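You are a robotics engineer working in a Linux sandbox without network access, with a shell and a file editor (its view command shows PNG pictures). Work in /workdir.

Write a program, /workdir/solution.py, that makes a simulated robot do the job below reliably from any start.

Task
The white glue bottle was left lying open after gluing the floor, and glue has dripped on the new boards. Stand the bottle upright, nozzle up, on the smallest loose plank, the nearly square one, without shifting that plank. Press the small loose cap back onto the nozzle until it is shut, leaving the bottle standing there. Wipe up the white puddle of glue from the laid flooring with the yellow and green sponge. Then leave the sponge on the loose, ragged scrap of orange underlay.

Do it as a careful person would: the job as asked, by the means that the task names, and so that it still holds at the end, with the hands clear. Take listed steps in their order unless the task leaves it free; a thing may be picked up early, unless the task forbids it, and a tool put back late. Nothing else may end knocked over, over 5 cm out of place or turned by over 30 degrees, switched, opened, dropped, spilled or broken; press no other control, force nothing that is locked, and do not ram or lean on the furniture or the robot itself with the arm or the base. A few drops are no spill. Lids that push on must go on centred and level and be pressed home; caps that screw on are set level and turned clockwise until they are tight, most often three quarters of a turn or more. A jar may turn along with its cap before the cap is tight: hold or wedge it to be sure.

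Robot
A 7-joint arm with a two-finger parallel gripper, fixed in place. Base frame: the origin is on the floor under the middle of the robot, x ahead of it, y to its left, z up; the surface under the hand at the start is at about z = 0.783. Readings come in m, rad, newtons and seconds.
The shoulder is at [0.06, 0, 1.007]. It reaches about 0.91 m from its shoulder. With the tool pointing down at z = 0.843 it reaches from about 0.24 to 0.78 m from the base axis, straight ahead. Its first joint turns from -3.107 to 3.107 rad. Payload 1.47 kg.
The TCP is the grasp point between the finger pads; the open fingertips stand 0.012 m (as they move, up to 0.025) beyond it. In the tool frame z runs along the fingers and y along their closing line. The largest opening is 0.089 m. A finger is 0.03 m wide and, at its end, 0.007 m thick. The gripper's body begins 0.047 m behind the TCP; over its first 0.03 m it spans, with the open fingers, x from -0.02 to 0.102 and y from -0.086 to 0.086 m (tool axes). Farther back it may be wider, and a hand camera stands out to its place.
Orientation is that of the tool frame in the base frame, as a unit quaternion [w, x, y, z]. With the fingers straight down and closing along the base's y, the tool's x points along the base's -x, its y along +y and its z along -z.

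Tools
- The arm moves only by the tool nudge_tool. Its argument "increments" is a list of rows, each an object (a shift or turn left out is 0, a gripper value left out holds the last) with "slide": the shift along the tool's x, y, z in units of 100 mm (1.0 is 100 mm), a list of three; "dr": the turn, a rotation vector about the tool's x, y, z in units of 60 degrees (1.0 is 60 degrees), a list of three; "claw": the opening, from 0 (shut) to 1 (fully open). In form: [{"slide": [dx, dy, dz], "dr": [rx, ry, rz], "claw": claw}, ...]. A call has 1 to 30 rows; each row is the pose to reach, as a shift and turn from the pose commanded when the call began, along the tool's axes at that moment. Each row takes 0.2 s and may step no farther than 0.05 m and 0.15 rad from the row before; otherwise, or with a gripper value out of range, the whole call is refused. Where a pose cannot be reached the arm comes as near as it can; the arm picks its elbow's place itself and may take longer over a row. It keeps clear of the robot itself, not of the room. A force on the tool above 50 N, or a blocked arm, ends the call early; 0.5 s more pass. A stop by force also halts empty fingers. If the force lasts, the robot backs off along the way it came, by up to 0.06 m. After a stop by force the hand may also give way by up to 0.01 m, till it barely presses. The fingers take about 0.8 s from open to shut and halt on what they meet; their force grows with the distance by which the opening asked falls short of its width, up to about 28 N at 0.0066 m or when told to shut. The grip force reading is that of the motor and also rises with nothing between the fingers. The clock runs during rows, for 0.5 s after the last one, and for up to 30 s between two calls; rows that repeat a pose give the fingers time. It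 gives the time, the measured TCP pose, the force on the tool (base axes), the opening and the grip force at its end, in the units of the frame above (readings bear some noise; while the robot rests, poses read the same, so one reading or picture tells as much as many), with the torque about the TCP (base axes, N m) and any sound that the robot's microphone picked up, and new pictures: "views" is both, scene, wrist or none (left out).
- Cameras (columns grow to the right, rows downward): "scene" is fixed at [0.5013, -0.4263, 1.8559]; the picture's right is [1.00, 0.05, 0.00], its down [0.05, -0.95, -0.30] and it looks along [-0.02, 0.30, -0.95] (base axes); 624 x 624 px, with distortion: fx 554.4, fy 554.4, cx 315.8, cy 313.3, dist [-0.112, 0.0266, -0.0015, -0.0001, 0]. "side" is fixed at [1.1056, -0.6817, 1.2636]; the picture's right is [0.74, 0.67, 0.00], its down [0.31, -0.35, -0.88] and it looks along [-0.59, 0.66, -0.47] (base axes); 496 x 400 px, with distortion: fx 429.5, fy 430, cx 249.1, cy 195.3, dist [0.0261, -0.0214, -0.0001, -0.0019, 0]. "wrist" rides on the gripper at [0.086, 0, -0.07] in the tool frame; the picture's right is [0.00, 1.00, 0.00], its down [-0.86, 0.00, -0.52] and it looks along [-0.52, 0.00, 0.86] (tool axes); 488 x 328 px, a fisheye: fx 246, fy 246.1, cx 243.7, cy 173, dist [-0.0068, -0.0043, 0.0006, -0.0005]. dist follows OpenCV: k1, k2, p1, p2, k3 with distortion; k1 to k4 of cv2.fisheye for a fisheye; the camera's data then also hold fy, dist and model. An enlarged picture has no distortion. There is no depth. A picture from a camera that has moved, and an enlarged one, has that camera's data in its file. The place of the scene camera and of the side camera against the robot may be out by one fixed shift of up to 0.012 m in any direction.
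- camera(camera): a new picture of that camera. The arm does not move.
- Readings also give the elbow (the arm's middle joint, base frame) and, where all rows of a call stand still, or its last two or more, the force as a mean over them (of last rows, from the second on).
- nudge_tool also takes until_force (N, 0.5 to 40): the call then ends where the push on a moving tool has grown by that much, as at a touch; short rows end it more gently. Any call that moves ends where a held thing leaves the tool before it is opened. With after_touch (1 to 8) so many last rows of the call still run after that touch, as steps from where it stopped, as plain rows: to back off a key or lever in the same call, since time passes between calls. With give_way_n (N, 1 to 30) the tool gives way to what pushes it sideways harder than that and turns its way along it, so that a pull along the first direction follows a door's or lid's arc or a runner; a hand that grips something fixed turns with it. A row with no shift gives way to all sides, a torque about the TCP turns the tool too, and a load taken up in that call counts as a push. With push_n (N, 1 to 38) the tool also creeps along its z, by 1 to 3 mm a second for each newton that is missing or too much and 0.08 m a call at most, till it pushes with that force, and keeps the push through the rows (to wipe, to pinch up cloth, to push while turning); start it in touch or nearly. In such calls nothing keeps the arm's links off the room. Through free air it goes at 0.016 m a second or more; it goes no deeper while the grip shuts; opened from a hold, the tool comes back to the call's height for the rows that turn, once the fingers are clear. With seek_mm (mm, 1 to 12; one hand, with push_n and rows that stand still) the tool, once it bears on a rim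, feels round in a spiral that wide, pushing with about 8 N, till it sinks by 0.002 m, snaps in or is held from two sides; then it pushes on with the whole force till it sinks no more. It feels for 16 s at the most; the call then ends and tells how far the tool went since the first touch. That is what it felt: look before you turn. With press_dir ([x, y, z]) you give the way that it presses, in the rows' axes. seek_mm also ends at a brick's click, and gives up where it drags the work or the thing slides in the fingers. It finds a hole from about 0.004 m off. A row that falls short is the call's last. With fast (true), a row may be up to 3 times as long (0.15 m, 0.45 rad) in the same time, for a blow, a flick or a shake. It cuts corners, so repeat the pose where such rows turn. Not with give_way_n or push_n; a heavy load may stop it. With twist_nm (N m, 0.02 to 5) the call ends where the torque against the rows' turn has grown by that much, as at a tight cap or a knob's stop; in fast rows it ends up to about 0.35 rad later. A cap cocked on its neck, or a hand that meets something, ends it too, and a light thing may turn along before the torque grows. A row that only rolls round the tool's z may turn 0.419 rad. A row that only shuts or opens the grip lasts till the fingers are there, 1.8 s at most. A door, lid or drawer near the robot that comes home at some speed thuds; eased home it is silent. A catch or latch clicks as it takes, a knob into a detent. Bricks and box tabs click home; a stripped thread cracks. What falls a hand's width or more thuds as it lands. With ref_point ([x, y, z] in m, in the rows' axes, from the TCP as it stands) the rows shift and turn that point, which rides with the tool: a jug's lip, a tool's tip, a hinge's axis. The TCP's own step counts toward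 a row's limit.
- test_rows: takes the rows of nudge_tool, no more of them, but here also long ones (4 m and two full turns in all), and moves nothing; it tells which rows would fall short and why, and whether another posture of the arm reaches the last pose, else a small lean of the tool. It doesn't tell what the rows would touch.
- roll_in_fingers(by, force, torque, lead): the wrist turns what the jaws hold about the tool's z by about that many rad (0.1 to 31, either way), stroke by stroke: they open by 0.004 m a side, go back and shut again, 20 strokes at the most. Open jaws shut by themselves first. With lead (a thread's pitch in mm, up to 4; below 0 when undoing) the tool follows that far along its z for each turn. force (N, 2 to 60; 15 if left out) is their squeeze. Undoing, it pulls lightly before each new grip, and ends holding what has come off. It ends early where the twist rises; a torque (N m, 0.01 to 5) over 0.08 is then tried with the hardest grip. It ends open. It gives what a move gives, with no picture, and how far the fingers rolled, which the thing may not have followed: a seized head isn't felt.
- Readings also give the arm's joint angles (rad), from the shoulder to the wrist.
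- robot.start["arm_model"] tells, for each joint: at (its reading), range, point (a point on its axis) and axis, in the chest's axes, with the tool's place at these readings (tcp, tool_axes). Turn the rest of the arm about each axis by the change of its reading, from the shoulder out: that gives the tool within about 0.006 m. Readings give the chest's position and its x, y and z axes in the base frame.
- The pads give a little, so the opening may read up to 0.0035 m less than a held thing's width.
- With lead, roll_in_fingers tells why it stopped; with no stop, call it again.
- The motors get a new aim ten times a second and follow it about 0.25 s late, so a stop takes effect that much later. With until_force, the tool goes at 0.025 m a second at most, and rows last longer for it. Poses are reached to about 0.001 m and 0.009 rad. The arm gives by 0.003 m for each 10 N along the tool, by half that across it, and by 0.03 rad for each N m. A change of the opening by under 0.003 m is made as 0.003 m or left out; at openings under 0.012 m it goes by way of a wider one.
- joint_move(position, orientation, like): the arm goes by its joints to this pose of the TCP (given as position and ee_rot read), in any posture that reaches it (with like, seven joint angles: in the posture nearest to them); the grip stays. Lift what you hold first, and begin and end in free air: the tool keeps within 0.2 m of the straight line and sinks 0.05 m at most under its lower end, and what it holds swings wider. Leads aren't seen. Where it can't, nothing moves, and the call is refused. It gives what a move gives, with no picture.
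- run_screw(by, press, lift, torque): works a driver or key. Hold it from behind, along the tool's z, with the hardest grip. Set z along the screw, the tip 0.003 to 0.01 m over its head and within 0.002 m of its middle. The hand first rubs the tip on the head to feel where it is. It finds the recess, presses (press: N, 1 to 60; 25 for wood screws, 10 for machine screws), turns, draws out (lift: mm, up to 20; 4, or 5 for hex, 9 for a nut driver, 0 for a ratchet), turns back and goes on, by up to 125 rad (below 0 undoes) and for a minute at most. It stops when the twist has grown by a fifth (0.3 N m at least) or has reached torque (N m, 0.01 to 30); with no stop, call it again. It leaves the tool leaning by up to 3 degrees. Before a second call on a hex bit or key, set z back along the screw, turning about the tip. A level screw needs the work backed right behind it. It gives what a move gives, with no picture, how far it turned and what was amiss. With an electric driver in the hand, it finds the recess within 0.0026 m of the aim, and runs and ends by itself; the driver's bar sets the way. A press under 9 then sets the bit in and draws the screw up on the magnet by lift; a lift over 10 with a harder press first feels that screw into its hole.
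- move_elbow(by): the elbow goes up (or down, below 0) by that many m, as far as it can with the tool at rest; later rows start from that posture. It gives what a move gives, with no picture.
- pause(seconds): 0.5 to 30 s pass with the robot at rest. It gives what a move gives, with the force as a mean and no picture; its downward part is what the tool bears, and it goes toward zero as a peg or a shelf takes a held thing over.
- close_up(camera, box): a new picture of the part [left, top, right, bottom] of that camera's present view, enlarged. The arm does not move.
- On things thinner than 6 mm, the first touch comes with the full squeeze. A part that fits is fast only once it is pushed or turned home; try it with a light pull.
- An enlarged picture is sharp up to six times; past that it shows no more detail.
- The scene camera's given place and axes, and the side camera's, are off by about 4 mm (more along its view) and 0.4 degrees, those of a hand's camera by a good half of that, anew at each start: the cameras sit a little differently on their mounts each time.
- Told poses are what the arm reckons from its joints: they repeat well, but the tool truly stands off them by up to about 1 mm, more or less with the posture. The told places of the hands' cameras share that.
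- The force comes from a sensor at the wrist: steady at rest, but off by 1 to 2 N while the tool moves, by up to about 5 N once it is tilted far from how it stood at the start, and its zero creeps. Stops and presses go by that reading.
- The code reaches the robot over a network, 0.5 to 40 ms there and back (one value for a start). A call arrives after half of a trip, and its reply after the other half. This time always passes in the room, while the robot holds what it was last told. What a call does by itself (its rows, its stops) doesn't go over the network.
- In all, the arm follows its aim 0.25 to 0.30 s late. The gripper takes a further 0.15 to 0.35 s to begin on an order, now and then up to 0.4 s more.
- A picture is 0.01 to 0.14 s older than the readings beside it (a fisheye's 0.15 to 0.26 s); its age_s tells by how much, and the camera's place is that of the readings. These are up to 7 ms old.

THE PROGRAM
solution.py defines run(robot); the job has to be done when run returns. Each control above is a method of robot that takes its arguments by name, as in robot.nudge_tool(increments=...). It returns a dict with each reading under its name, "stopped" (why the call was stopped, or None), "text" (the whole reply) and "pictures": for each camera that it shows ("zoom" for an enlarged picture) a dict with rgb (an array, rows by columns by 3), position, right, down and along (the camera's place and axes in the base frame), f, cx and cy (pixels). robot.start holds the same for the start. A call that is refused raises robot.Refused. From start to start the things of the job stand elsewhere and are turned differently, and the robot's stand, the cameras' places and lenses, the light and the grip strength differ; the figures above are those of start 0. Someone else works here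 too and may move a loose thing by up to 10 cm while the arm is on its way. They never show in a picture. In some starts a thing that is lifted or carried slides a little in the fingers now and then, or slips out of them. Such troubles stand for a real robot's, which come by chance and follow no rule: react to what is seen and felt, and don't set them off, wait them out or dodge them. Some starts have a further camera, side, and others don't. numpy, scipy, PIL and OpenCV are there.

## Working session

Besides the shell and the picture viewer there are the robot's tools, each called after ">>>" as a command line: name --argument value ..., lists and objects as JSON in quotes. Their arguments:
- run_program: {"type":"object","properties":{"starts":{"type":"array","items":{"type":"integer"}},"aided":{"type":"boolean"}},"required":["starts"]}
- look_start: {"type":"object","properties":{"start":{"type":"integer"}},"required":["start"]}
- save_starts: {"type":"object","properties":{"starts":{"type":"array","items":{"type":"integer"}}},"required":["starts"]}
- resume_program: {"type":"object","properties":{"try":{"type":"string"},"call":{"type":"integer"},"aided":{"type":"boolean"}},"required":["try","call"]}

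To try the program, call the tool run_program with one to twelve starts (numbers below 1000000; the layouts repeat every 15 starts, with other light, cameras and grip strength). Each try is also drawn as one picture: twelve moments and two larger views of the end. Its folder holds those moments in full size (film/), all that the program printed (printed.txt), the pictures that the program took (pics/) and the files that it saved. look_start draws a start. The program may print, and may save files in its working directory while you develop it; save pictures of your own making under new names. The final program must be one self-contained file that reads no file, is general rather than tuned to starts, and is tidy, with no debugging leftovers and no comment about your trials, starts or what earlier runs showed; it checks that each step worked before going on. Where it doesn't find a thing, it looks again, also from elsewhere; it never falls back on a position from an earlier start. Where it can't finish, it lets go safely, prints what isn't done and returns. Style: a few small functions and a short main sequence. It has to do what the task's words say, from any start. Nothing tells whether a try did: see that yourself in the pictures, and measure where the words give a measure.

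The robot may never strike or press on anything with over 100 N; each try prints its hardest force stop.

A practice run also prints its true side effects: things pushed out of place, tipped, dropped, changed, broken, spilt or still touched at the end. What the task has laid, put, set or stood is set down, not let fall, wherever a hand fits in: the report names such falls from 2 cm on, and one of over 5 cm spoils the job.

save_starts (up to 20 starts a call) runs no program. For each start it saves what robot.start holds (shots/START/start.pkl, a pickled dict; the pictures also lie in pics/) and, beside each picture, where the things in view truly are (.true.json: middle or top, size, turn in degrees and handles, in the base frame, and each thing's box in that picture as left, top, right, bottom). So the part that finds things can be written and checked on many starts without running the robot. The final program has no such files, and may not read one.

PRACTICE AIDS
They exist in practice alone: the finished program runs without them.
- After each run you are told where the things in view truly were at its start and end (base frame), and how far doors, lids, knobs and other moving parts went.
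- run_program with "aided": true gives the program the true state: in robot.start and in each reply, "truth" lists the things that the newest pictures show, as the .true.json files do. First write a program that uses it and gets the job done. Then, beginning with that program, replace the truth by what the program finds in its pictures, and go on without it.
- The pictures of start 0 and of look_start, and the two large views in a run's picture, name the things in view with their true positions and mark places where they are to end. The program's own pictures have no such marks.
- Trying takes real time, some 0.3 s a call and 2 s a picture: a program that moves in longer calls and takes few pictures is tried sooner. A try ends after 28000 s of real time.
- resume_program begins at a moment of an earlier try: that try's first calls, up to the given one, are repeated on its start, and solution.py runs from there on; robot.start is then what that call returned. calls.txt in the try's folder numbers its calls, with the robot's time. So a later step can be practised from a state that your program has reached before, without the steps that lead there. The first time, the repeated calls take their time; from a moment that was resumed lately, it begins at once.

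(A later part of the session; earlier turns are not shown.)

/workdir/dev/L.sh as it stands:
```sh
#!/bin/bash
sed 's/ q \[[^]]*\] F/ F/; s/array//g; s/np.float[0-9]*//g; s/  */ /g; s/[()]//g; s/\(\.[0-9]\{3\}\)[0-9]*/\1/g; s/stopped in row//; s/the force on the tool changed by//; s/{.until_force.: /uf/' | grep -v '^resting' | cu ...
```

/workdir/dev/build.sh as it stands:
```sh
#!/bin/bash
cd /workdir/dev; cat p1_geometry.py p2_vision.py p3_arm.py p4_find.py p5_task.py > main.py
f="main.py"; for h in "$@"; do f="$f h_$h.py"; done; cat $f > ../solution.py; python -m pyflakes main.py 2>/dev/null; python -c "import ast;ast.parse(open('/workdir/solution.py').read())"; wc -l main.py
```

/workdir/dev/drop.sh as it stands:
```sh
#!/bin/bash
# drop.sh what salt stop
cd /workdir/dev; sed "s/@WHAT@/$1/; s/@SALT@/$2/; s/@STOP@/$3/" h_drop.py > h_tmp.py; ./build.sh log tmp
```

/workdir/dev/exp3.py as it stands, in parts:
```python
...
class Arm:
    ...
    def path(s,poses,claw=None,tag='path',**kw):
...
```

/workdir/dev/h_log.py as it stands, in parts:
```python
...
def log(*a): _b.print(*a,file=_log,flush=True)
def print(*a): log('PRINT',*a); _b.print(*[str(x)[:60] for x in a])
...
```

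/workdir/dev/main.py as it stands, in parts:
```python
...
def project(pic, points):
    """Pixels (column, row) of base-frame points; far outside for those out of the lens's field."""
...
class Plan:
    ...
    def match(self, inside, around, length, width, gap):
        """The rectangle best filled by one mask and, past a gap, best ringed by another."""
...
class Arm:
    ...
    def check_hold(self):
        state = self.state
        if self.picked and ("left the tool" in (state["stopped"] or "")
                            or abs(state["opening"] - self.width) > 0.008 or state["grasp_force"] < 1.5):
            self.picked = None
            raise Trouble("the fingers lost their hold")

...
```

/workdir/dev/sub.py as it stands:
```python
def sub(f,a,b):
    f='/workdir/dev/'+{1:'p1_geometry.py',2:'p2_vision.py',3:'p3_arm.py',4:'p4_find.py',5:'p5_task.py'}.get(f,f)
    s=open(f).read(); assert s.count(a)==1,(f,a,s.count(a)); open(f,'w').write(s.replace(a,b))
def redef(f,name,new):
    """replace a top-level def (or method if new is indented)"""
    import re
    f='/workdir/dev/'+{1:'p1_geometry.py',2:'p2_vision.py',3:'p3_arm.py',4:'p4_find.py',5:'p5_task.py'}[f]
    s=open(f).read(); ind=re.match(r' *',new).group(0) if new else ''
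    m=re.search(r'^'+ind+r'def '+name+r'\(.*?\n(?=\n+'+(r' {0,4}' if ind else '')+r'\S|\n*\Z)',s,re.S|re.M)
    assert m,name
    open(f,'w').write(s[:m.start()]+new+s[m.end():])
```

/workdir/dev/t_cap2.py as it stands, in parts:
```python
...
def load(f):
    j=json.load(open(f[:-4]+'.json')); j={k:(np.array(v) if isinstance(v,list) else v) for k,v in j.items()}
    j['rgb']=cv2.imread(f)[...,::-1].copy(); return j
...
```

View /workdir/runs/028_start156/film.png

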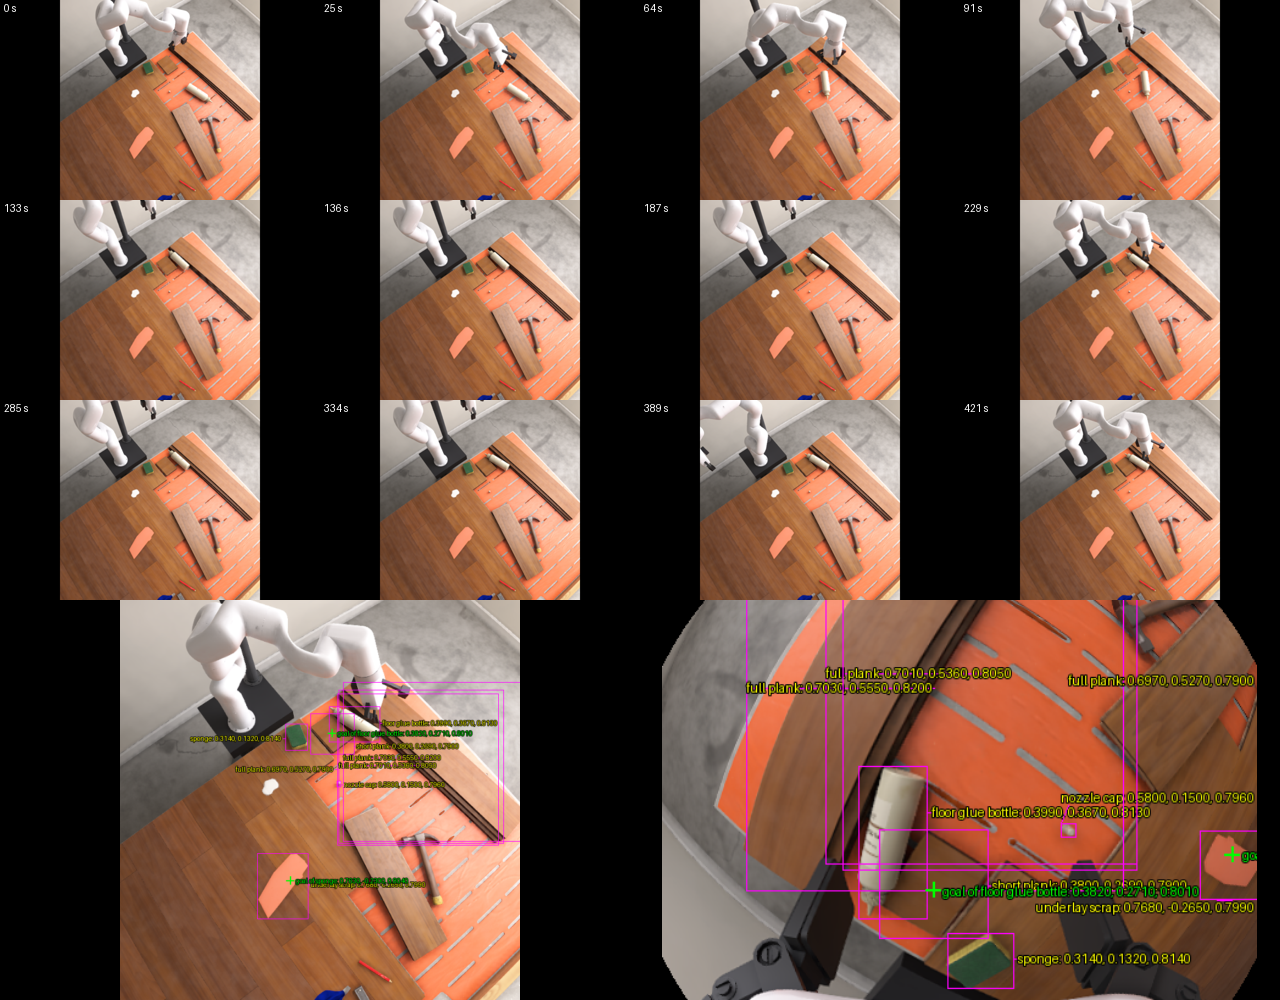

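```bash
cd /workdir; python - <<'EOF'
import glob,re
for f in sorted(glob.glob('runs/0[12]*_start*/log.txt')):
    L=[l for l in open(f).read().split('\n')]
    calls=[(i,l) for i,l in enumerate(L) if re.match(r'\s+\d+ (nudge|joint)',l)]
    P=[]
    for i,l in calls:
        m=re.match(r'\s+(\d+) \w+ ([\d.]+) \[(.*?)\] q .*? F \[(.*?)\] ([\d.]+) ([\d.]+)(.*)',l)
        if m: P.append((i,int(m[1]),float(m[2]),eval(m[3]),eval(m[4]),float(m[5]),float(m[6]),m[7]))
    start=None
    for k,(i,n,t,p,F,o,g,rest) in enumerate(P):
        if start is None and g>3 and o>.009: start=k
        elif start is not None:
            o0=P[start][5]
            if 'left the' in rest or (abs(o-o0)>.005 and g>3) or (g<1.5 and abs(o-o0)<.002):
                if not any('DROPPED' in x for x in L[P[k-1][0]:i]):
                    print(f.split('/')[1],'w%.3f'%o0,'call+%d'%(k-start),'t+%.1f'%(t-P[start][2]),[round(x,3) for x in p],'o',o,'Fz',F[2],rest.strip()[:25])
                start=None if g<1.5 or 'left the' in rest else start
                if start is not None: start=k
            elif g<3: start=None
EOF
```

```text
013_start0 w0.060 call+2 t+5.2 [0.532, 0.132, 0.928] o 0.0148 Fz 0.2 stopped in row 12: the he
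014_start107 w0.047 call+1 t+2.2 [0.405, -0.133, 0.874] o 0.0389 Fz -0.1 
014_start107 w0.039 call+1 t+1.7 [0.412, -0.279, 0.874] o 0.0474 Fz -0.3 
015_start104 w0.049 call+1 t+2.1 [0.343, -0.305, 0.874] o 0.0388 Fz -0.1 
015_start104 w0.039 call+1 t+2.4 [0.342, -0.305, 1.13] o 0.0476 Fz -0.2 
015_start108 w0.015 call+3 t+6.4 [0.335, 0.073, 1.129] o 0.0 Fz 0.0 stopped in row 8: the hel
015_start109 w0.060 call+1 t+2.2 [0.721, 0.169, 0.846] o 0.0545 Fz 0.8 
015_start109 w0.015 call+3 t+6.5 [0.395, 0.13, 1.128] o 0.0 Fz -0.2 stopped in row 9: the hel
015_start111 w0.014 call+3 t+5.9 [0.478, 0.221, 1.129] o 0.0 Fz 0.0 stopped in row 5: the hel
016_start109 w0.015 call+3 t+6.1 [0.446, 0.093, 1.129] o 0.0 Fz 0.3 stopped in row 6: the hel
016_start109 w0.015 call+1 t+1.5 [0.48, 0.073, 0.848] o 0.0 Fz 0.2 stopped in row 4: the hel
016_start112 w0.060 call+2 t+3.7 [0.634, 0.132, 0.909] o 0.0 Fz -0.3 stopped in row 9: the hel
016_start115 w0.060 call+6 t+12.3 [0.504, 0.038, 0.989] o 0.0391 Fz 0.4 stopped in row 12: the he
016_start115 w0.060 call+2 t+6.6 [0.57, 0.001, 0.945] o 0.0103 Fz 0.6 stopped in row 19: the he
016_start118 w0.014 call+1 t+1.5 [0.578, -0.1, 0.849] o 0.0 Fz -0.3 stopped in row 4: the hel
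016_start118 w0.014 call+1 t+1.6 [0.578, -0.101, 0.849] o 0.0 Fz -0.5 stopped in row 4: the hel
017_start116 w0.014 call+1 t+1.6 [0.53, -0.101, 0.848] o 0.0 Fz -0.1 stopped in row 4: the hel
017_start121 w0.060 call+1 t+2.5 [0.723, 0.17, 0.862] o 0.0348 Fz 7.3 stopped in row 4: the hel
017_start125 w0.014 call+3 t+5.6 [0.427, 0.169, 1.128] o 0.0 Fz -0.3 stopped in row 5: the hel
018_start128 w0.014 call+3 t+6.1 [0.444, -0.005, 1.128] o 0.0 Fz -0.1 stopped in row 7: the hel
018_start134 w0.060 call+1 t+2.6 [0.771, 0.068, 0.848] o 0.0545 Fz 2.9 
020_start116 w0.060 call+1 t+2.4 [0.671, 0.069, 0.848] o 0.0532 Fz 3.4 
020_start116 w0.053 call+1 t+2.8 [0.553, 0.054, 0.854] o 0.0463 Fz 12.6 
020_start116 w0.060 call+2 t+5.7 [0.492, 0.017, 0.971] o 0.0097 Fz 0.1 stopped in row 18: the he
021_start142 w0.060 call+2 t+3.8 [0.647, 0.101, 0.849] o 0.0536 Fz 4.7 
024_start175 w0.015 call+3 t+5.6 [0.432, 0.017, 1.129] o 0.0 Fz -0.3 stopped in row 5: the hel
024_start176 w0.060 call+1 t+2.2 [0.578, 0.075, 0.85] o 0.0545 Fz 3.3 
024_start176 w0.054 call+1 t+3.4 [0.51, 0.052, 0.95] o 0.0 Fz 0.3 stopped in row 13: the he
024_start178 w0.060 call+2 t+3.8 [0.608, 0.035, 0.852] o 0.0493 Fz 6.6 
024_start178 w0.014 call+2 t+3.4 [0.581, -0.1, 1.048] o 0.0 Fz -0.4 stopped in row 8: the hel
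024_start180 w0.060 call+2 t+5.3 [0.491, 0.155, 0.966] o 0.0485 Fz 0.5 stopped in row 17: the he
025_start175 w0.060 call+2 t+3.9 [0.55, 0.1, 0.856] o 0.0446 Fz 9.3 
025_start175 w0.045 call+1 t+0.9 [0.549, 0.1, 0.86] o 0.037 Fz 5.8 {'until_force': 4} stoppe
025_start175 w0.015 call+1 t+1.4 [0.529, -0.05, 0.849] o 0.0149 Fz 0.2 
025_start186 w0.060 call+2 t+4.6 [0.607, 0.311, 0.851] o 0.0528 Fz 3.7 
025_start187 w0.060 call+1 t+2.8 [0.771, 0.12, 0.857] o 0.0452 Fz 7.5 
025_start187 w0.045 call+2 t+3.1 [0.649, 0.1, 0.862] o 0.0369 Fz 3.6 {'until_force': 4} stoppe
025_start187 w0.060 call+2 t+7.4 [0.58, 0.044, 0.98] o 0.0439 Fz 11.5 
025_start187 w0.044 call+4 t+7.2 [0.435, 0.068, 0.943] o 0.0385 Fz -1.9 {'until_force': 4} stoppe
```

```bash
cd /workdir; python - <<'EOF'
import glob,re
import numpy as np
R={'sponge':[], 'cap':[], 'bottle':[]}
for f in sorted(glob.glob('runs/01[789]_start*/log.txt')+glob.glob('runs/02*_start*/log.txt')):
    P=[(float(m[1]),float(m[2])) for m in re.finditer(r'nudge .*? F \[.*?\] ([\d.]+) ([\d.]+)',open(f).read())]
    cur=[]
    for o,g in P+[(0,0)]:
        if g>1.5 and o>.009: cur.append((o,g))
        elif cur:
            c=np.array(cur); k='cap' if c[0,0]<.03 else 'sponge' if c[0,0]<.054 else 'bottle'
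            if len(c)>3: R[k].append((c[:,0].min()-c[0,0],c[:,0].max()-c[0,0],c[:,1].min()))
            cur=[]
for k,v in R.items():
    v=np.array(v); print(k,len(v),np.sort(v[:,0])[:12].round(4),np.sort(v[:,1])[-5:].round(4),np.sort(v[:,2])[:4])
EOF
```

```text
sponge 27 [-0.0012 -0.001  -0.0009 -0.0008 -0.0008 -0.0007 -0.0007 -0.0007 -0.0007
 -0.0006 -0.0006 -0.0006] [0.0008 0.0008 0.0012 0.0019 0.002 ] [3.8 4.  4.1 4.2]
cap 54 [-0.0012 -0.0009 -0.0008 -0.0007 -0.0006 -0.0004 -0.0004 -0.0004 -0.0004
 -0.0003  0.      0.    ] [0.     0.     0.     0.     0.0005] [ 4.9 20.4 20.6 21.5]
bottle 183 [-0.0232 -0.0227 -0.0216 -0.0172 -0.0131 -0.0072 -0.0072 -0.0056 -0.0053
 -0.0019 -0.0005 -0.0005] [0.0004 0.0004 0.0005 0.0006 0.0006] [ 1.8  3.4  5.7 13.4]
```

```bash
cd /workdir/dev; python - <<'EOF'
from sub import *
sub(3,'self.width) > 0.008','self.width) > 0.004')
EOF
./drop.sh cap 1 2
```

```text
1081 main.py
```

>>> run_program --starts '[175,185,186,191,192,193,194,195,196,197]' --aided true

```text
start 175: the program ran to its end; ended at 3642 s after 1622 calls; force stops 0; side effects: glue bottle/cap tipped; sponge was laid on the spill, not wiped over it; picture: runs/029_start175/film.png
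truly, at the start (base frame, m): floor glue bottle middle [0.7, 0.128, 0.813], turned -73.0 degrees; short plank middle [0.328, 0.087, 0.79], turned 0.0 degrees; sponge middle [0.251, -0.057, 0.814]; underlay scrap middle [0.621, -0.416, 0.799], turned 175.0 degrees; nozzle cap middle [0.53, -0.05, 0.796], turned -90.0 degrees
truly, at the end (base frame, m): floor glue bottle middle [0.335, 0.09, 0.917], turned -162.0 degrees; short plank middle [0.328, 0.088, 0.79], turned 0.0 degrees; sponge middle [0.251, -0.057, 0.814]; underlay scrap middle [0.621, -0.416, 0.799], turned 175.0 degrees; full plank middle [0.655, 0.342, 0.82], turned -82.0 degrees; full plank middle [0.651, 0.333, 0.805], turned -83.0 degrees; full plank middle [0.647, 0.324, 0.79], turned -83.0 degrees
Looking again: the fingers lost their hold
DROPPED cap
Looking again: the fingers lost their hold
Looking again: the cap is nowhere to be seen
Looking again: the cap is nowhere to be seen
Looking again: the cap is nowhere to be seen
Looking again: the cap is nowhere to be seen
Looking again: the cap is nowhere to be seen
Looking again: the cap is nowhere to be seen
Not done: shutting the cap; wiping up the glue; leaving the sponge on

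start 185: the program ran to its end; ended at 324 s after 215 calls; force stops 0; side effects: sponge was laid on the spill, not wiped over it; picture: runs/029_start185/film.png
truly, at the start (base frame, m): floor glue bottle middle [0.7, 0.278, 0.813], turned -73.0 degrees; short plank middle [0.328, 0.237, 0.79], turned 0.0 degrees; sponge middle [0.274, 0.077, 0.814]; underlay scrap middle [0.641, -0.357, 0.799], turned -130.0 degrees; nozzle cap middle [0.53, 0.1, 0.796], turned -90.0 degrees
truly, at the end (base frame, m): floor glue bottle middle [0.331, 0.243, 0.917], turned -134.0 degrees; short plank middle [0.327, 0.238, 0.79], turned 0.0 degrees; sponge middle [0.274, 0.077, 0.814]; underlay scrap middle [0.641, -0.357, 0.799], turned -130.0 degrees
DROPPED cap
Looking again: the fingers lost their hold
CAPPED

start 186: the program ran to its end; ended at 699 s after 460 calls; force stops 0; side effects: glue bottle/cap tipped; sponge was laid on the spill, not wiped over it; picture: runs/029_start186/film.png
truly, at the start (base frame, m): floor glue bottle middle [0.75, 0.328, 0.813], turned -73.0 degrees; short plank middle [0.378, 0.287, 0.79], turned 0.0 degrees; sponge middle [0.314, 0.132, 0.814]; underlay scrap middle [0.768, -0.265, 0.799], turned -32.0 degrees; nozzle cap middle [0.58, 0.15, 0.796], turned -90.0 degrees
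truly, at the end (base frame, m): floor glue bottle middle [0.379, 0.288, 0.917], turned -134.0 degrees; short plank middle [0.378, 0.287, 0.79], turned 0.0 degrees; sponge middle [0.314, 0.132, 0.814]; underlay scrap middle [0.768, -0.265, 0.799], turned -32.0 degrees; nozzle cap middle [0.361, 0.214, 0.79], turned 85.0 degrees
DROPPED cap
Looking again: the fingers lost their hold
Looking again: the cap is not where it was seen
Looking again: the cap is not where it was seen
Looking again: the cap is not where it was seen
Looking again: the cap is not where it was seen
Looking again: the cap is not where it was seen
Looking again: the cap is not where it was seen
Looking again: the cap is not where it was seen
Not done: shutting the cap; wiping up the glue; leaving the sponge on

start 191: the program ran to its end; ended at 3138 s after 1496 calls; force stops 0; side effects: glue bottle/cap tipped; glue bottle/cap is still touched; sponge was laid on the spill, not wiped over it; picture: runs/029_start191/film.png
truly, at the start (base frame, m): floor glue bottle middle [0.7, 0.078, 0.813], turned -73.0 degrees; short plank middle [0.328, 0.037, 0.79], turned 0.0 degrees; sponge middle [0.337, -0.115, 0.814]; underlay scrap middle [0.57, -0.579, 0.799], turned -101.0 degrees; nozzle cap middle [0.53, -0.1, 0.796], turned -90.0 degrees; full plank middle [0.655, 0.292, 0.82], turned -82.0 degrees; full plank middle [0.651, 0.283, 0.805], turned -83.0 degrees; full plank middle [0.647, 0.274, 0.79], turned -84.0 degrees
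truly, at the end (base frame, m): floor glue bottle middle [0.33, 0.039, 0.917], turned 23.0 degrees; short plank middle [0.328, 0.037, 0.79], turned 0.0 degrees; sponge middle [0.337, -0.115, 0.814]; underlay scrap middle [0.57, -0.579, 0.799], turned -101.0 degrees; full plank middle [0.655, 0.292, 0.82], turned -82.0 degrees; full plank middle [0.651, 0.283, 0.805], turned -83.0 degrees; full plank middle [0.647, 0.274, 0.79], turned -84.0 degrees
DROPPED cap
Looking again: the fingers lost their hold
Looking again: something is in the way of the fingers
Looking again: something is in the way of the fingers
Looking again: something is in the way of the fingers
Looking again: the cap is nowhere to be seen
Looking again: the cap is nowhere to be seen
Looking again: the cap is nowhere to be seen
Looking again: the cap is nowhere to be seen
Not done: shutting the cap; wiping up the glue; leaving the sponge on

start 192: the program ran to its end; ended at 1007 s after 619 calls; force stops 0; side effects: sponge was laid on the spill, not wiped over it; picture: runs/029_start192/film.png
truly, at the start (base frame, m): floor glue bottle middle [0.75, 0.078, 0.813], turned -73.0 degrees; short plank middle [0.378, 0.037, 0.79], turned 0.0 degrees; sponge middle [0.335, -0.092, 0.814]; underlay scrap middle [0.607, -0.456, 0.799], turned -6.0 degrees; nozzle cap middle [0.58, -0.1, 0.796], turned -90.0 degrees
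truly, at the end (base frame, m): floor glue bottle middle [0.367, 0.048, 0.917], turned 18.0 degrees; short plank middle [0.363, 0.047, 0.79], turned -4.0 degrees; sponge middle [0.335, -0.092, 0.814]; underlay scrap middle [0.607, -0.456, 0.799], turned -6.0 degrees; nozzle cap middle [0.471, -0.023, 0.796], turned -9.0 degrees
DROPPED cap
Looking again: the fingers lost their hold
Looking again: the nozzle is not where it was seen
Looking again: the nozzle is not where it was seen
Looking again: the nozzle is not where it was seen
Looking again: the nozzle is not where it was seen
Looking again: the nozzle is not where it was seen
Looking again: the nozzle is not where it was seen
Looking again: the nozzle is not where it was seen
Not done: shutting the cap; wiping up the glue; leaving the sponge on

start 193: the program ran to its end; ended at 4286 s after 1880 calls; force stops 0; side effects: glue bottle/cap tipped; glue bottle/cap is still touched; sponge was laid on the spill, not wiped over it; picture: runs/029_start193/film.png
truly, at the start (base frame, m): floor glue bottle middle [0.75, 0.078, 0.813], turned -73.0 degrees; short plank middle [0.378, 0.037, 0.79], turned 0.0 degrees; sponge middle [0.38, -0.146, 0.814]; underlay scrap middle [0.663, -0.438, 0.799], turned 173.0 degrees; nozzle cap middle [0.58, -0.1, 0.796], turned -90.0 degrees
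truly, at the end (base frame, m): floor glue bottle middle [0.38, 0.042, 0.917], turned 21.0 degrees; short plank middle [0.378, 0.037, 0.79], turned 0.0 degrees; sponge middle [0.38, -0.146, 0.814]; underlay scrap middle [0.663, -0.438, 0.799], turned 173.0 degrees; full plank middle [0.705, 0.292, 0.82], turned -82.0 degrees; full plank middle [0.701, 0.283, 0.805], turned -83.0 degrees; full plank middle [0.697, 0.274, 0.79], turned -84.0 degrees
DROPPED cap
Looking again: the fingers lost their hold
Looking again: the cap is nowhere to be seen
Looking again: the cap is nowhere to be seen
Looking again: the cap is nowhere to be seen
Looking again: the cap is nowhere to be seen
Looking again: the cap is nowhere to be seen
Looking again: the cap is nowhere to be seen
Looking again: the cap is nowhere to be seen
Not done: shutting the cap; wiping up the glue; leaving the sponge on

start 194: the program ran to its end; ended at 933 s after 581 calls; force stops 0; side effects: glue bottle/cap tipped; sponge was laid on the spill, not wiped over it; picture: runs/029_start194/film.png
truly, at the start (base frame, m): floor glue bottle middle [0.8, 0.078, 0.813], turned -73.0 degrees; short plank middle [0.428, 0.037, 0.79], turned 0.0 degrees; sponge middle [0.342, -0.304, 0.814]; underlay scrap middle [0.667, -0.448, 0.799], turned 9.0 degrees
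truly, at the end (base frame, m): floor glue bottle middle [0.433, 0.042, 0.917], turned 20.0 degrees; short plank middle [0.428, 0.039, 0.79], turned 0.0 degrees; sponge middle [0.342, -0.304, 0.814]; underlay scrap middle [0.667, -0.448, 0.799], turned 9.0 degrees; nozzle cap middle [0.378, -0.027, 0.79], turned -98.0 degrees
Looking again: the fingers lost their hold
DROPPED cap
Looking again: the fingers lost their hold
Looking again: the fingers lost their hold
Looking again: the fingers lost their hold
Looking again: the fingers did not close on the thing
Looking again: the fingers did not close on the thing
Looking again: the fingers did not close on the thing
Looking again: a pose was out of reach
Not done: shutting the cap; wiping up the glue; leaving the sponge on

start 195: the program ran to its end; ended at 324 s after 217 calls; force stops 0; side effects: sponge was laid on the spill, not wiped over it; picture: runs/029_start195/film.png
truly, at the start (base frame, m): floor glue bottle middle [0.7, 0.178, 0.813], turned -73.0 degrees; short plank middle [0.328, 0.137, 0.79], turned 0.0 degrees; sponge middle [0.258, -0.026, 0.814]; underlay scrap middle [0.645, -0.337, 0.799], turned -2.0 degrees; full plank middle [0.655, 0.392, 0.82], turned -82.0 degrees; full plank middle [0.651, 0.383, 0.805], turned -83.0 degrees; full plank middle [0.647, 0.374, 0.79], turned -84.0 degrees; nozzle cap middle [0.53, 0.0, 0.796], turned -90.0 degrees
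truly, at the end (base frame, m): floor glue bottle middle [0.334, 0.142, 0.917], turned -148.0 degrees; short plank middle [0.328, 0.137, 0.79], turned 0.0 degrees; sponge middle [0.258, -0.026, 0.814]; underlay scrap middle [0.645, -0.337, 0.799], turned -2.0 degrees
DROPPED cap
Looking again: the fingers lost their hold
CAPPED

start 196: the program ran to its end; ended at 404 s after 274 calls; force stops 0; side effects: sponge was laid on the spill, not wiped over it; picture: runs/029_start196/film.png
truly, at the start (base frame, m): floor glue bottle middle [0.75, 0.178, 0.813], turned -73.0 degrees; short plank middle [0.378, 0.137, 0.79], turned 0.0 degrees; sponge middle [0.383, -0.022, 0.814]; underlay scrap middle [0.605, -0.461, 0.799], turned 61.0 degrees; nozzle cap middle [0.58, 0.0, 0.796], turned -90.0 degrees
truly, at the end (base frame, m): floor glue bottle middle [0.377, 0.14, 0.917], turned -146.0 degrees; short plank middle [0.378, 0.137, 0.79], turned 0.0 degrees; sponge middle [0.383, -0.022, 0.814]; underlay scrap middle [0.605, -0.461, 0.799], turned 61.0 degrees
Looking again: the fingers lost their hold
Looking again: the fingers lost their hold
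DROPPED cap
Looking again: the fingers lost their hold
CAPPED

start 197: the program ran to its end; ended at 1623 s after 894 calls; force stops 0; side effects: glue bottle/cap tipped; sponge was laid on the spill, not wiped over it; picture: runs/029_start197/film.png
truly, at the start (base frame, m): floor glue bottle middle [0.75, 0.128, 0.813], turned -73.0 degrees; short plank middle [0.378, 0.087, 0.79], turned 0.0 degrees; sponge middle [0.403, -0.135, 0.814]; underlay scrap middle [0.706, -0.488, 0.799], turned -46.0 degrees; nozzle cap middle [0.58, -0.05, 0.796], turned -90.0 degrees
truly, at the end (base frame, m): floor glue bottle middle [0.382, 0.087, 0.917], turned -148.0 degrees; short plank middle [0.378, 0.087, 0.79], turned 0.0 degrees; sponge middle [0.403, -0.135, 0.814]; underlay scrap middle [0.706, -0.488, 0.799], turned -46.0 degrees; full plank middle [0.697, 0.363, 0.82], turned -83.0 degrees; full plank middle [0.701, 0.333, 0.805], turned -83.0 degrees; full plank middle [0.697, 0.324, 0.79], turned -84.0 degrees; nozzle cap middle [0.76, 0.244, 0.79], turned -71.0 degrees
Looking again: the fingers lost their hold
DROPPED cap
Looking again: the fingers lost their hold
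Looking again: the cap is not where it was seen
Looking again: the cap is not where it was seen
Looking again: something is in the way of the fingers
Looking again: the cap is not where it was seen
Looking again: the cap is nowhere to be seen
Looking again: the cap is not where it was seen
Not done: shutting the cap; wiping up the glue; leaving the sponge on
```

```bash
cd /workdir/dev; for r in 175 186 191 192 193 194 197; do echo == $r; grep -v -E "^resting|^cap_grip" ../runs/029_start$r/log.txt | sed -n '/DROPPED/,$p' | grep -E "DROPPED|PRINT|cap_in|cap_on|neck_near" | ./L.sh 125 | head -11; done
```

```text
== 175
DROPPED cap [0.309, 0.081, 1.103]
PRINT Looking again: the fingers lost their hold
neck_near [585s] 0.57, [0.334, 0.09 , 0.798 ], [0., 0., 1.] err [-0.5 0. 0. ] tilt 0
cap_on [588s] 0.23, [0.335, 0.090, 1.010], [0., 0., 1.] err [ 23.6 7.3 -57. ] tilt 0
cap_in [714s] 0.41, [0.378, 0.032, 0.791], [ 0.049, -0.995, -0.079] err [ 67.2 -63.9 -290.4] tilt 0
cap_in [809s] 0.41, [0.378, 0.032, 0.791], [ 0.041, -0.995, -0.079] err [ 67.3 -63.9 -290.4] tilt 0
cap_in [878s] 0.52, [0.459, 0.004 , 0.806], [-0.996, 0.025 , -0.079] err [ 134.4 -78.7 -275.4] tilt 0
cap_in [897s] 0.31, [ 0.473 , -0.006, 0.806], [-0.992, 0.094, -0.079] err [ 147.6 -88.5 -275.4] tilt 0
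cap_in [975s] 0.49, [0.462, 0.051, 0.806], [ 0.996, 0.027, -0.077] err [ 163.6 -30.9 -275.4] tilt 0
cap_in [1057s] 0.34, [ 0.47 , -0.123, 0.806], [-0.970, 0.230, -0.073] err [ 144.9 -203.3 -275.3] tilt 0
cap_in [1115s] 0.45, [0.373, 0.005, 0.791], [ 0.049, 0.995, -0.079] err [ 62.4 -64.4 -290.4] tilt 0
== 186
DROPPED cap [0.361, 0.27, 1.102]
PRINT Looking again: the fingers lost their hold
neck_near [446s] 0.56, [0.379, 0.287, 0.798 ], [0., 0., 1.] err [ 0.3 -0.5 0. ] tilt 0
cap_on [448s] 0.25, [0.380, 0.288, 1.010], [0., 0., 1.] err [ 19.1 74.4 234. ] tilt 95
cap_in [464s] 0.63, [0.372, 0.226, 0.791], [-0.988, -0.129, -0.079] err [-2.2 11.1 0.6] tilt 95
cap_in [492s] 0.61, [0.374, 0.215, 0.791], [-0.993, -0.080, -0.079] err [-0.3 0.5 0.6] tilt 95
cap_in [522s] 0.47, [0.374, 0.214, 0.791], [-0.995, -0.042, -0.079] err [-0.2 0.2 0.6] tilt 95
PRINT Looking again: the cap is not where it was seen
neck_near [566s] 0.56, [0.379, 0.287, 0.798 ], [0., 0., 1.] err [ 0.3 -0.4 0. ] tilt 0
cap_on [568s] 0.25, [0.380, 0.288, 1.010], [0., 0., 1.] err [ 19.2 74.4 234. ] tilt 95
cap_in [679s] 0.62, [0.375, 0.219, 0.806], [-0.991, -0.105 , -0.079] err [ 1.5 3.7 15.6] tilt 95
== 191
DROPPED cap [0.303, 0.035, 1.103]
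PRINT Looking again: the fingers lost their hold
neck_near [370s] 0.59, [0.329, 0.039, 0.798 ], [0., 0., 1.] err [-0.3 0.1 0. ] tilt 0
cap_on [373s] 0.25, [0.330, 0.039, 1.010], [0., 0., 1.] err [198.9 -20.4 277. ] tilt 95
cap_in [492s] 0.46, [ 0.874, -0.017, 0.806], [ 0.915, -0.394, -0.074] err [754.6 -82.7 58.7] tilt 95
cap_in [621s] 0.48, [ 0.876, -0.01 , 0.791], [ 0.914, -0.396, -0.074] err [756.7 -75.3 43.7] tilt 95
cap_in [730s] 0.51, [ 0.461, -0.055, 0.791], [-0.996, -0.001, -0.079] err [ 315.8 -115.3 43.6] tilt 95
cap_in [754s] 0.29, [ 0.473, -0.008, 0.806], [-0.989, 0.127, -0.071] err [328.1 -66.7 58.7] tilt 95
cap_in [832s] 0.49, [ 0.462, -0.143, 0.806], [ 0.995, 0.052, -0.079] err [ 344.2 -203.2 58.6] tilt 95
cap_in [910s] 0.36, [ 0.468, -0.171, 0.806], [-0.979, 0.186, -0.069] err [ 323.4 -228.5 58.7] tilt 95
cap_in [994s] 0.55, [ 0.875, -0.080, 0.791], [ 0.212, 0.974 , -0.077] err [ 746.3 -127.4 43.7] tilt 95
== 192
DROPPED cap [0.424, 0.008, 1.129]
PRINT Looking again: the fingers lost their hold
neck_near [363s] 0.59, [0.380, 0.039, 0.798 ], [0., 0., 1.] err [-1.6 -0.6 0. ] tilt 0
cap_on [366s] 0.19, [0.381, 0.039, 1.011], [0., 0., 1.] err [-99.6 67.3 229.1] tilt 0
cap_in [484s] 0.57, [ 0.479, -0.034, 0.783 ], [0., 0., 1.] err [-1.6 -6.1 0.5] tilt 0
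cap_in [500s] 0.7, [ 0.479, -0.027, 0.783 ], [0., 0., 1.] err [-1.1 0.6 0.5] tilt 0
cap_in_hand [510s] 0.55, [-0.002, -0.000, 0.032], [ 0.323, 0.015, -0.946 ] err [-0.4 -0.8 2.2] tilt 0
PRINT Looking again: the nozzle is not where it was seen
neck_near [600s] 0.6, [0.378, 0.041, 0.798 ], [0., 0., 1.] err [-1.7 0.3 0. ] tilt 0
cap_on [603s] 0.21, [0.379, 0.040, 1.010], [0., 0., 1.] err [-100.4 66.9 228.4] tilt 0
cap_in [728s] 0.58, [ 0.478, -0.032, 0.783 ], [0., 0., 1.] err [-1.8 -6.9 0.5] tilt 0
== 193
DROPPED cap [0.353, 0.038, 1.102]
PRINT Looking again: the fingers lost their hold
neck_near [460s] 0.61, [0.379, 0.042, 0.798 ], [0., 0., 1.] err [-0.8 0.2 0. ] tilt 0
cap_on [462s] 0.21, [0.380, 0.042, 1.010], [0., 0., 1.] err [225.4 70.2 277. ] tilt 95
cap_in [594s] 0.42, [0.525, 0.153, 0.791], [-0.996, -0.001 , -0.079] err [357.2 181.7 43.6] tilt 95
cap_in [715s] 0.41, [0.525, 0.153, 0.791], [-0.996, 0.011, -0.079] err [357.2 181.7 43.6] tilt 95
cap_in [804s] 0.48, [0.415, 0.119, 0.791], [ 0.996, -0.011, -0.079] err [273.7 147.2 43.6] tilt 95
cap_in [881s] 0.52, [ 0.510, -0.142 , 0.791], [-0.993, -0.076 , -0.079] err [ 342.2 -115. 43.6] tilt 95
cap_in [891s] 0.3, [ 0.507, -0.161, 0.791], [ 0.993, 0.082, -0.078] err [ 365.6 -132.6 43.7] tilt 95
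cap_in [970s] 0.32, [ 0.746, -0.047, 0.791], [-0.040, -0.996 , -0.079] err [590.7 -32.5 43.6] tilt 95
cap_in [1058s] 0.54, [ 0.439, -0.040, 0.806], [-0.024, 0.996, -0.079] err [283.8 1.1 58.6] tilt 95
== 194
DROPPED cap [0.617, -0.096, 1.073]
PRINT Looking again: the fingers lost their hold
neck_near [872s] 0.6, [0.430, 0.039 , 0.798 ], [0., 0., 1.] err [-0.5 -1. 0. ] tilt 0
cap_on [874s] 0.2, [0.431, 0.039, 1.012 ], [0., 0., 1.] err [-311.4 160.1 235.5] tilt 95
cap_in [951s] 0.57, [ 0.750, -0.129 , 0.806], [-0.961, 0.265 , -0.069] err [-5.2 -4.4 15.7] tilt 95
cap_in [964s] 0.69, [ 0.755, -0.124, 0.791], [-0.963 , 0.260, -0.069] err [-0.3 -0.2 0.8] tilt 95
PRINT Looking again: the fingers lost their hold
neck_near [998s] 0.58, [0.430, 0.039, 0.798 ], [0., 0., 1.] err [-0.8 -0.5 0. ] tilt 0
cap_on [1000s] 0.2, [0.431, 0.039, 1.012], [0., 0., 1.] err [-241.5 164.2 236. ] tilt 94
cap_in [1086s] 0.55, [ 0.677, -0.137, 0.791], [-0.707, 0.702, -0.079] err [-5.1 -2.9 0.6] tilt 94
cap_in [1099s] 0.56, [ 0.686, -0.135, 0.791], [-0.706 , 0.703, -0.079] err [ 4.1 -0.6 0.6] tilt 94
== 197
DROPPED cap [0.576, -0.049, 1.129]
PRINT Looking again: the fingers lost their hold
neck_near [696s] 0.59, [0.381, 0.086, 0.798 ], [0., 0., 1.] err [-0.7 -0.5 0. ] tilt 0
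cap_on [698s] 0.22, [0.382, 0.086, 1.010], [0., 0., 1.] err [-196.6 136.9 197.2] tilt 0
cap_in [802s] 0.6, [0.747, 0.237, 0.806], [ 0.989, 0.120, -0.079] err [182. 289.4 -21.4] tilt 0
cap_in [821s] 0.57, [0.746, 0.241, 0.791], [ 0.988, 0.132 , -0.078] err [-0.2 -0.7 0.6] tilt 95
cap_in [846s] 0.47, [0.755, 0.236, 0.806], [-0.215 , 0.973, -0.077] err [-7.1 6. 15.7] tilt 95
PRINT Looking again: the cap is not where it was seen
neck_near [882s] 0.57, [0.381, 0.086, 0.798 ], [0., 0., 1.] err [-0.7 -0.7 0. ] tilt 0
cap_on [884s] 0.22, [0.382, 0.086, 1.010], [0., 0., 1.] err [-377.6 -157.3 234.1] tilt 95
cap_in [958s] 0.61, [0.747, 0.237, 0.806], [ 0.990, 0.114, -0.079] err [ 1. -4.5 15.6] tilt 95
```

```bash
cd /workdir; python - <<'EOF'
import glob,json,cv2,numpy as np,sys
sys.path.insert(0,'dev')
import main as M
from t_cap2 import load
tiles=[]
for r,c in [('175',(.42,.05)),('186',(.36,.23)),('191',(.33,.0)),('192',(.42,.02)),('193',(.38,.03)),('194',(.40,0)),('197',(.72,.26))]:
    fs=sorted(glob.glob(f'runs/029_start{r}/pics/*_scene.png'),key=lambda f:int(f.split('/')[-1].split('_')[0]))
    p=load(fs[-1]); u=M.project(p,np.array([*c,.8])).astype(int); h=80
    im=cv2.copyMakeBorder(p['rgb'][...,::-1],h,h,h,h,0)[u[1]:u[1]+2*h,u[0]:u[0]+2*h]
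    im=cv2.resize(im,(320,320),interpolation=cv2.INTER_CUBIC); cv2.putText(im,r,(3,20),0,.7,(255,255,255),2); tiles.append(im)
tiles.append(np.zeros_like(tiles[0]))
cv2.imwrite('pics/m.png',np.vstack([np.hstack(tiles[:4]),np.hstack(tiles[4:])]))
EOF
```

```text
(no output)
```

View /workdir/pics/m.png

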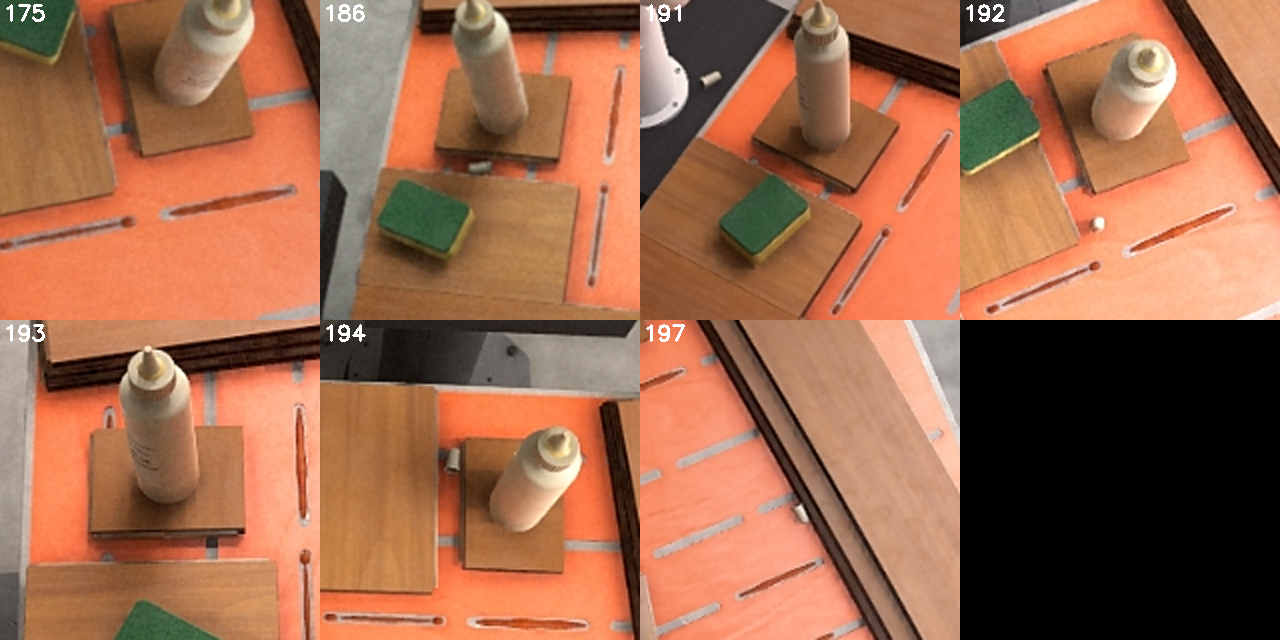

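```bash
cd /workdir/dev; grep -v -E "^resting" ../runs/029_start192/log.txt | sed -n '/DROPPED/,$p' | grep -B17 -A6 -m1 "nozzle is not" | ./L.sh 140; echo; grep -v -E "^resting" ../runs/029_start194/log.txt | sed -n '/DROPPED/,$p' | grep -E -B3 "PRINT" | grep -v "^--" | ./L.sh 130 | head -32
```

```text
cap_in [500s] 0.7, [ 0.479, -0.027, 0.783 ], [0., 0., 1.] err [-1.1 0.6 0.5] tilt 0
cap_grip [500s] Poseplace=[ 0.484, -0.021, 0.817], yaw=-2.315, lean=0.3 
 164 nudge 250.7 [0.507, -0.036, 1.129] F [-0.2, -0.1, -0.3] 0.088 0.0 
 165 nudge 252.0 [0.506, -0.035, 1.130] F [-0.3, 0.1, 0.1] 0.088 0.0 
 166 joint 255.3 [0.493, -0.013, 1.13] F [0.0, -0.1, 0.1] 0.088 0.0 
 167 nudge 256.7 [0.492, -0.013, 1.129] F [0.1, -0.1, -0.1] 0.088 0.0 
 168 nudge 259.2 [0.493, -0.013, 0.855] F [-0.1, 0.2, 0.3] 0.088 0.1 
 169 nudge 261.0 [0.492, -0.013, 0.855] F [-0.3, 0.1, -0.2] 0.027 0.0 
 170 nudge 263.1 [0.485, -0.021, 0.817] F [-0.1, 0.0, 0.1] 0.027 0.0 uf5} 
 171 nudge 264.4 [0.484, -0.021, 0.817] F [-0.5, -0.1, 0.1] 0.014 26.6 
 172 nudge 265.8 [0.484, -0.021, 0.847] F [-0.6, -0.1, 0.0] 0.014 26.9 
 173 nudge 268.5 [0.485, -0.021, 1.129] F [-0.3, -0.1, -0.1] 0.014 27.3 
cap_in_hand [510s] 0.55, [-0.002, -0.000, 0.032], [ 0.323, 0.015, -0.946 ] err [-0.4 -0.8 2.2] tilt 0
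 176 nudge 271.7 [0.378, 0.047, 1.191] F [-0.2, -0.1, 0.1] 0.014 26.9 
 177 nudge 273.1 [0.367, 0.095, 1.098] F [-0.1, 0.1, 0.2] 0.014 26.4 
 178 nudge 273.8 [0.367, 0.095, 1.088] F [-0.3, -0.1, -0.2] 0.014 27.0 
CONFIRM FAILS nozzle Solidscore=0.236, foot=[0.385, 0.044, 0.798 ], axis=[0., 0., 1.]
PRINT Looking again: the nozzle is not where it was seen
 181 nudge 275.0 [0.368, 0.095, 1.128] F [0.1, -0.2, -0.5] 0.014 26.4 
 182 nudge 277.8 [0.484, -0.022, 1.128] F [-0.2, -0.2, 0.2] 0.014 26.7 
 183 nudge 284.3 [0.484, -0.021, 1.009] F [-0.3, -0.1, -0.2] 0.014 27.1 uf4} 
 184 nudge 290.9 [0.484, -0.021, 0.891] F [-0.3, 0.2, 0.0] 0.014 26.9 uf4} 
 185 nudge 295.5 [0.484, -0.021, 0.817] F [-0.4, 0.4, 0.4] 0.014 27.9 uf4}  20: the force on the tool changed b 
 186 nudge 297.8 [0.484, -0.021, 0.817] F [-0.2, 0.1, -0.1] 0.088 0.1 

DROPPED cap [0.617, -0.096, 1.073]
PRINT Looking again: the fingers lost their hold
 253 nudge 430.3 [0.736, -0.119, 0.810] F [-0.4, 0.0, 0.2] 0.014 27.6 
 254 nudge 431.6 [0.736, -0.119, 0.839] F [-0.4, 0.0, 0.1] 0.014 27.5 
 255 nudge 433.4 [0.669, -0.107, 1.000] F [-0.4, -0.3, -0.7] 0.0 20.2  7: the held thing left the tool; th {'heard': 'thud'}
PRINT Looking again: the fingers lost their hold
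 306 nudge 514.1 [0.430, 0.017, 1.177] F [-0.2, -0.1, -0.3] 0.015 27.4 
 307 nudge 515.7 [0.431, -0.062, 1.083] F [-0.3, -0.1, -0.2] 0.015 28.3 
 308 nudge 517.2 [0.431, -0.063, 0.964] F [-0.5, -0.3, -0.3] 0.0 22.9  4: the held thing left the tool; th {'heard': 'thud'}
PRINT Looking again: the fingers lost their hold
 356 nudge 582.2 [0.421, -0.028, 0.820] F [-1.1, -0.7, 1.4] 0.039 0.7 uf5}  2:  
 357 nudge 582.9 [0.421, -0.028, 0.821] F [-0.2, -0.5, -0.3] 0.039 0.0 
 358 nudge 584.2 [0.423, -0.030, 0.825] F [0.0, -0.6, 6.7] 0.0 22.1 
PRINT Looking again: the fingers did not close on the thing
 406 nudge 649.2 [0.411, -0.027, 0.820] F [-0.7, -0.3, 0.9] 0.040 0.7 uf5}  2:  
 407 nudge 649.9 [0.410, -0.027, 0.821] F [-0.3, -0.2, -0.1] 0.040 0.1 
 408 nudge 651.9 [0.412, -0.028, 0.825] F [-0.4, -0.4, 1.1] 0.0 19.9  1: the held thing left the tool; th 
PRINT Looking again: the fingers did not close on the thing
 466 nudge 741.5 [0.388, -0.027, 0.820] F [-1.0, -0.7, 1.2] 0.040 0.4 uf5}  2:  
 467 nudge 742.2 [0.388, -0.027, 0.821] F [-0.3, -0.4, -0.2] 0.040 0.0 
 468 nudge 744.1 [0.390, -0.028, 0.825] F [-0.7, -0.5, 0.6] 0.0 20.9  1: the held thing left the tool; th 
PRINT Looking again: the fingers did not close on the thing
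 576 joint 923.9 [0.336, -0.022, 1.13] F [-0.4, -0.1, -1.2] 0.088 0.1 
 577 nudge 925.8 [0.336, -0.022, 1.130] F [-0.4, -0.3, -0.9] 0.088 0.1 
 578 nudge 928.8 [0.338, -0.022, 0.888] F [-0.1, -0.9, -1.4] 0.088 0.0 {'out of reach, approached as far as the arm can': 'row 9 r
PRINT Looking again: a pose was out of reach
 579 nudge 929.6 [0.338, -0.023, 0.887] F [-0.3, -0.3, -1.0] 0.088 0.0 
 580 nudge 931.0 [0.286, -0.018, 0.972] F [-0.4, 0.0, -1.4] 0.088 0.1 
 581 nudge 932.9 [0.286, -0.017, 1.131] F [-0.2, 0.1, -1.4] 0.088 0.0 
PRINT Not done: shutting the cap; wiping up the glue; leaving the sponge on the scrap
```

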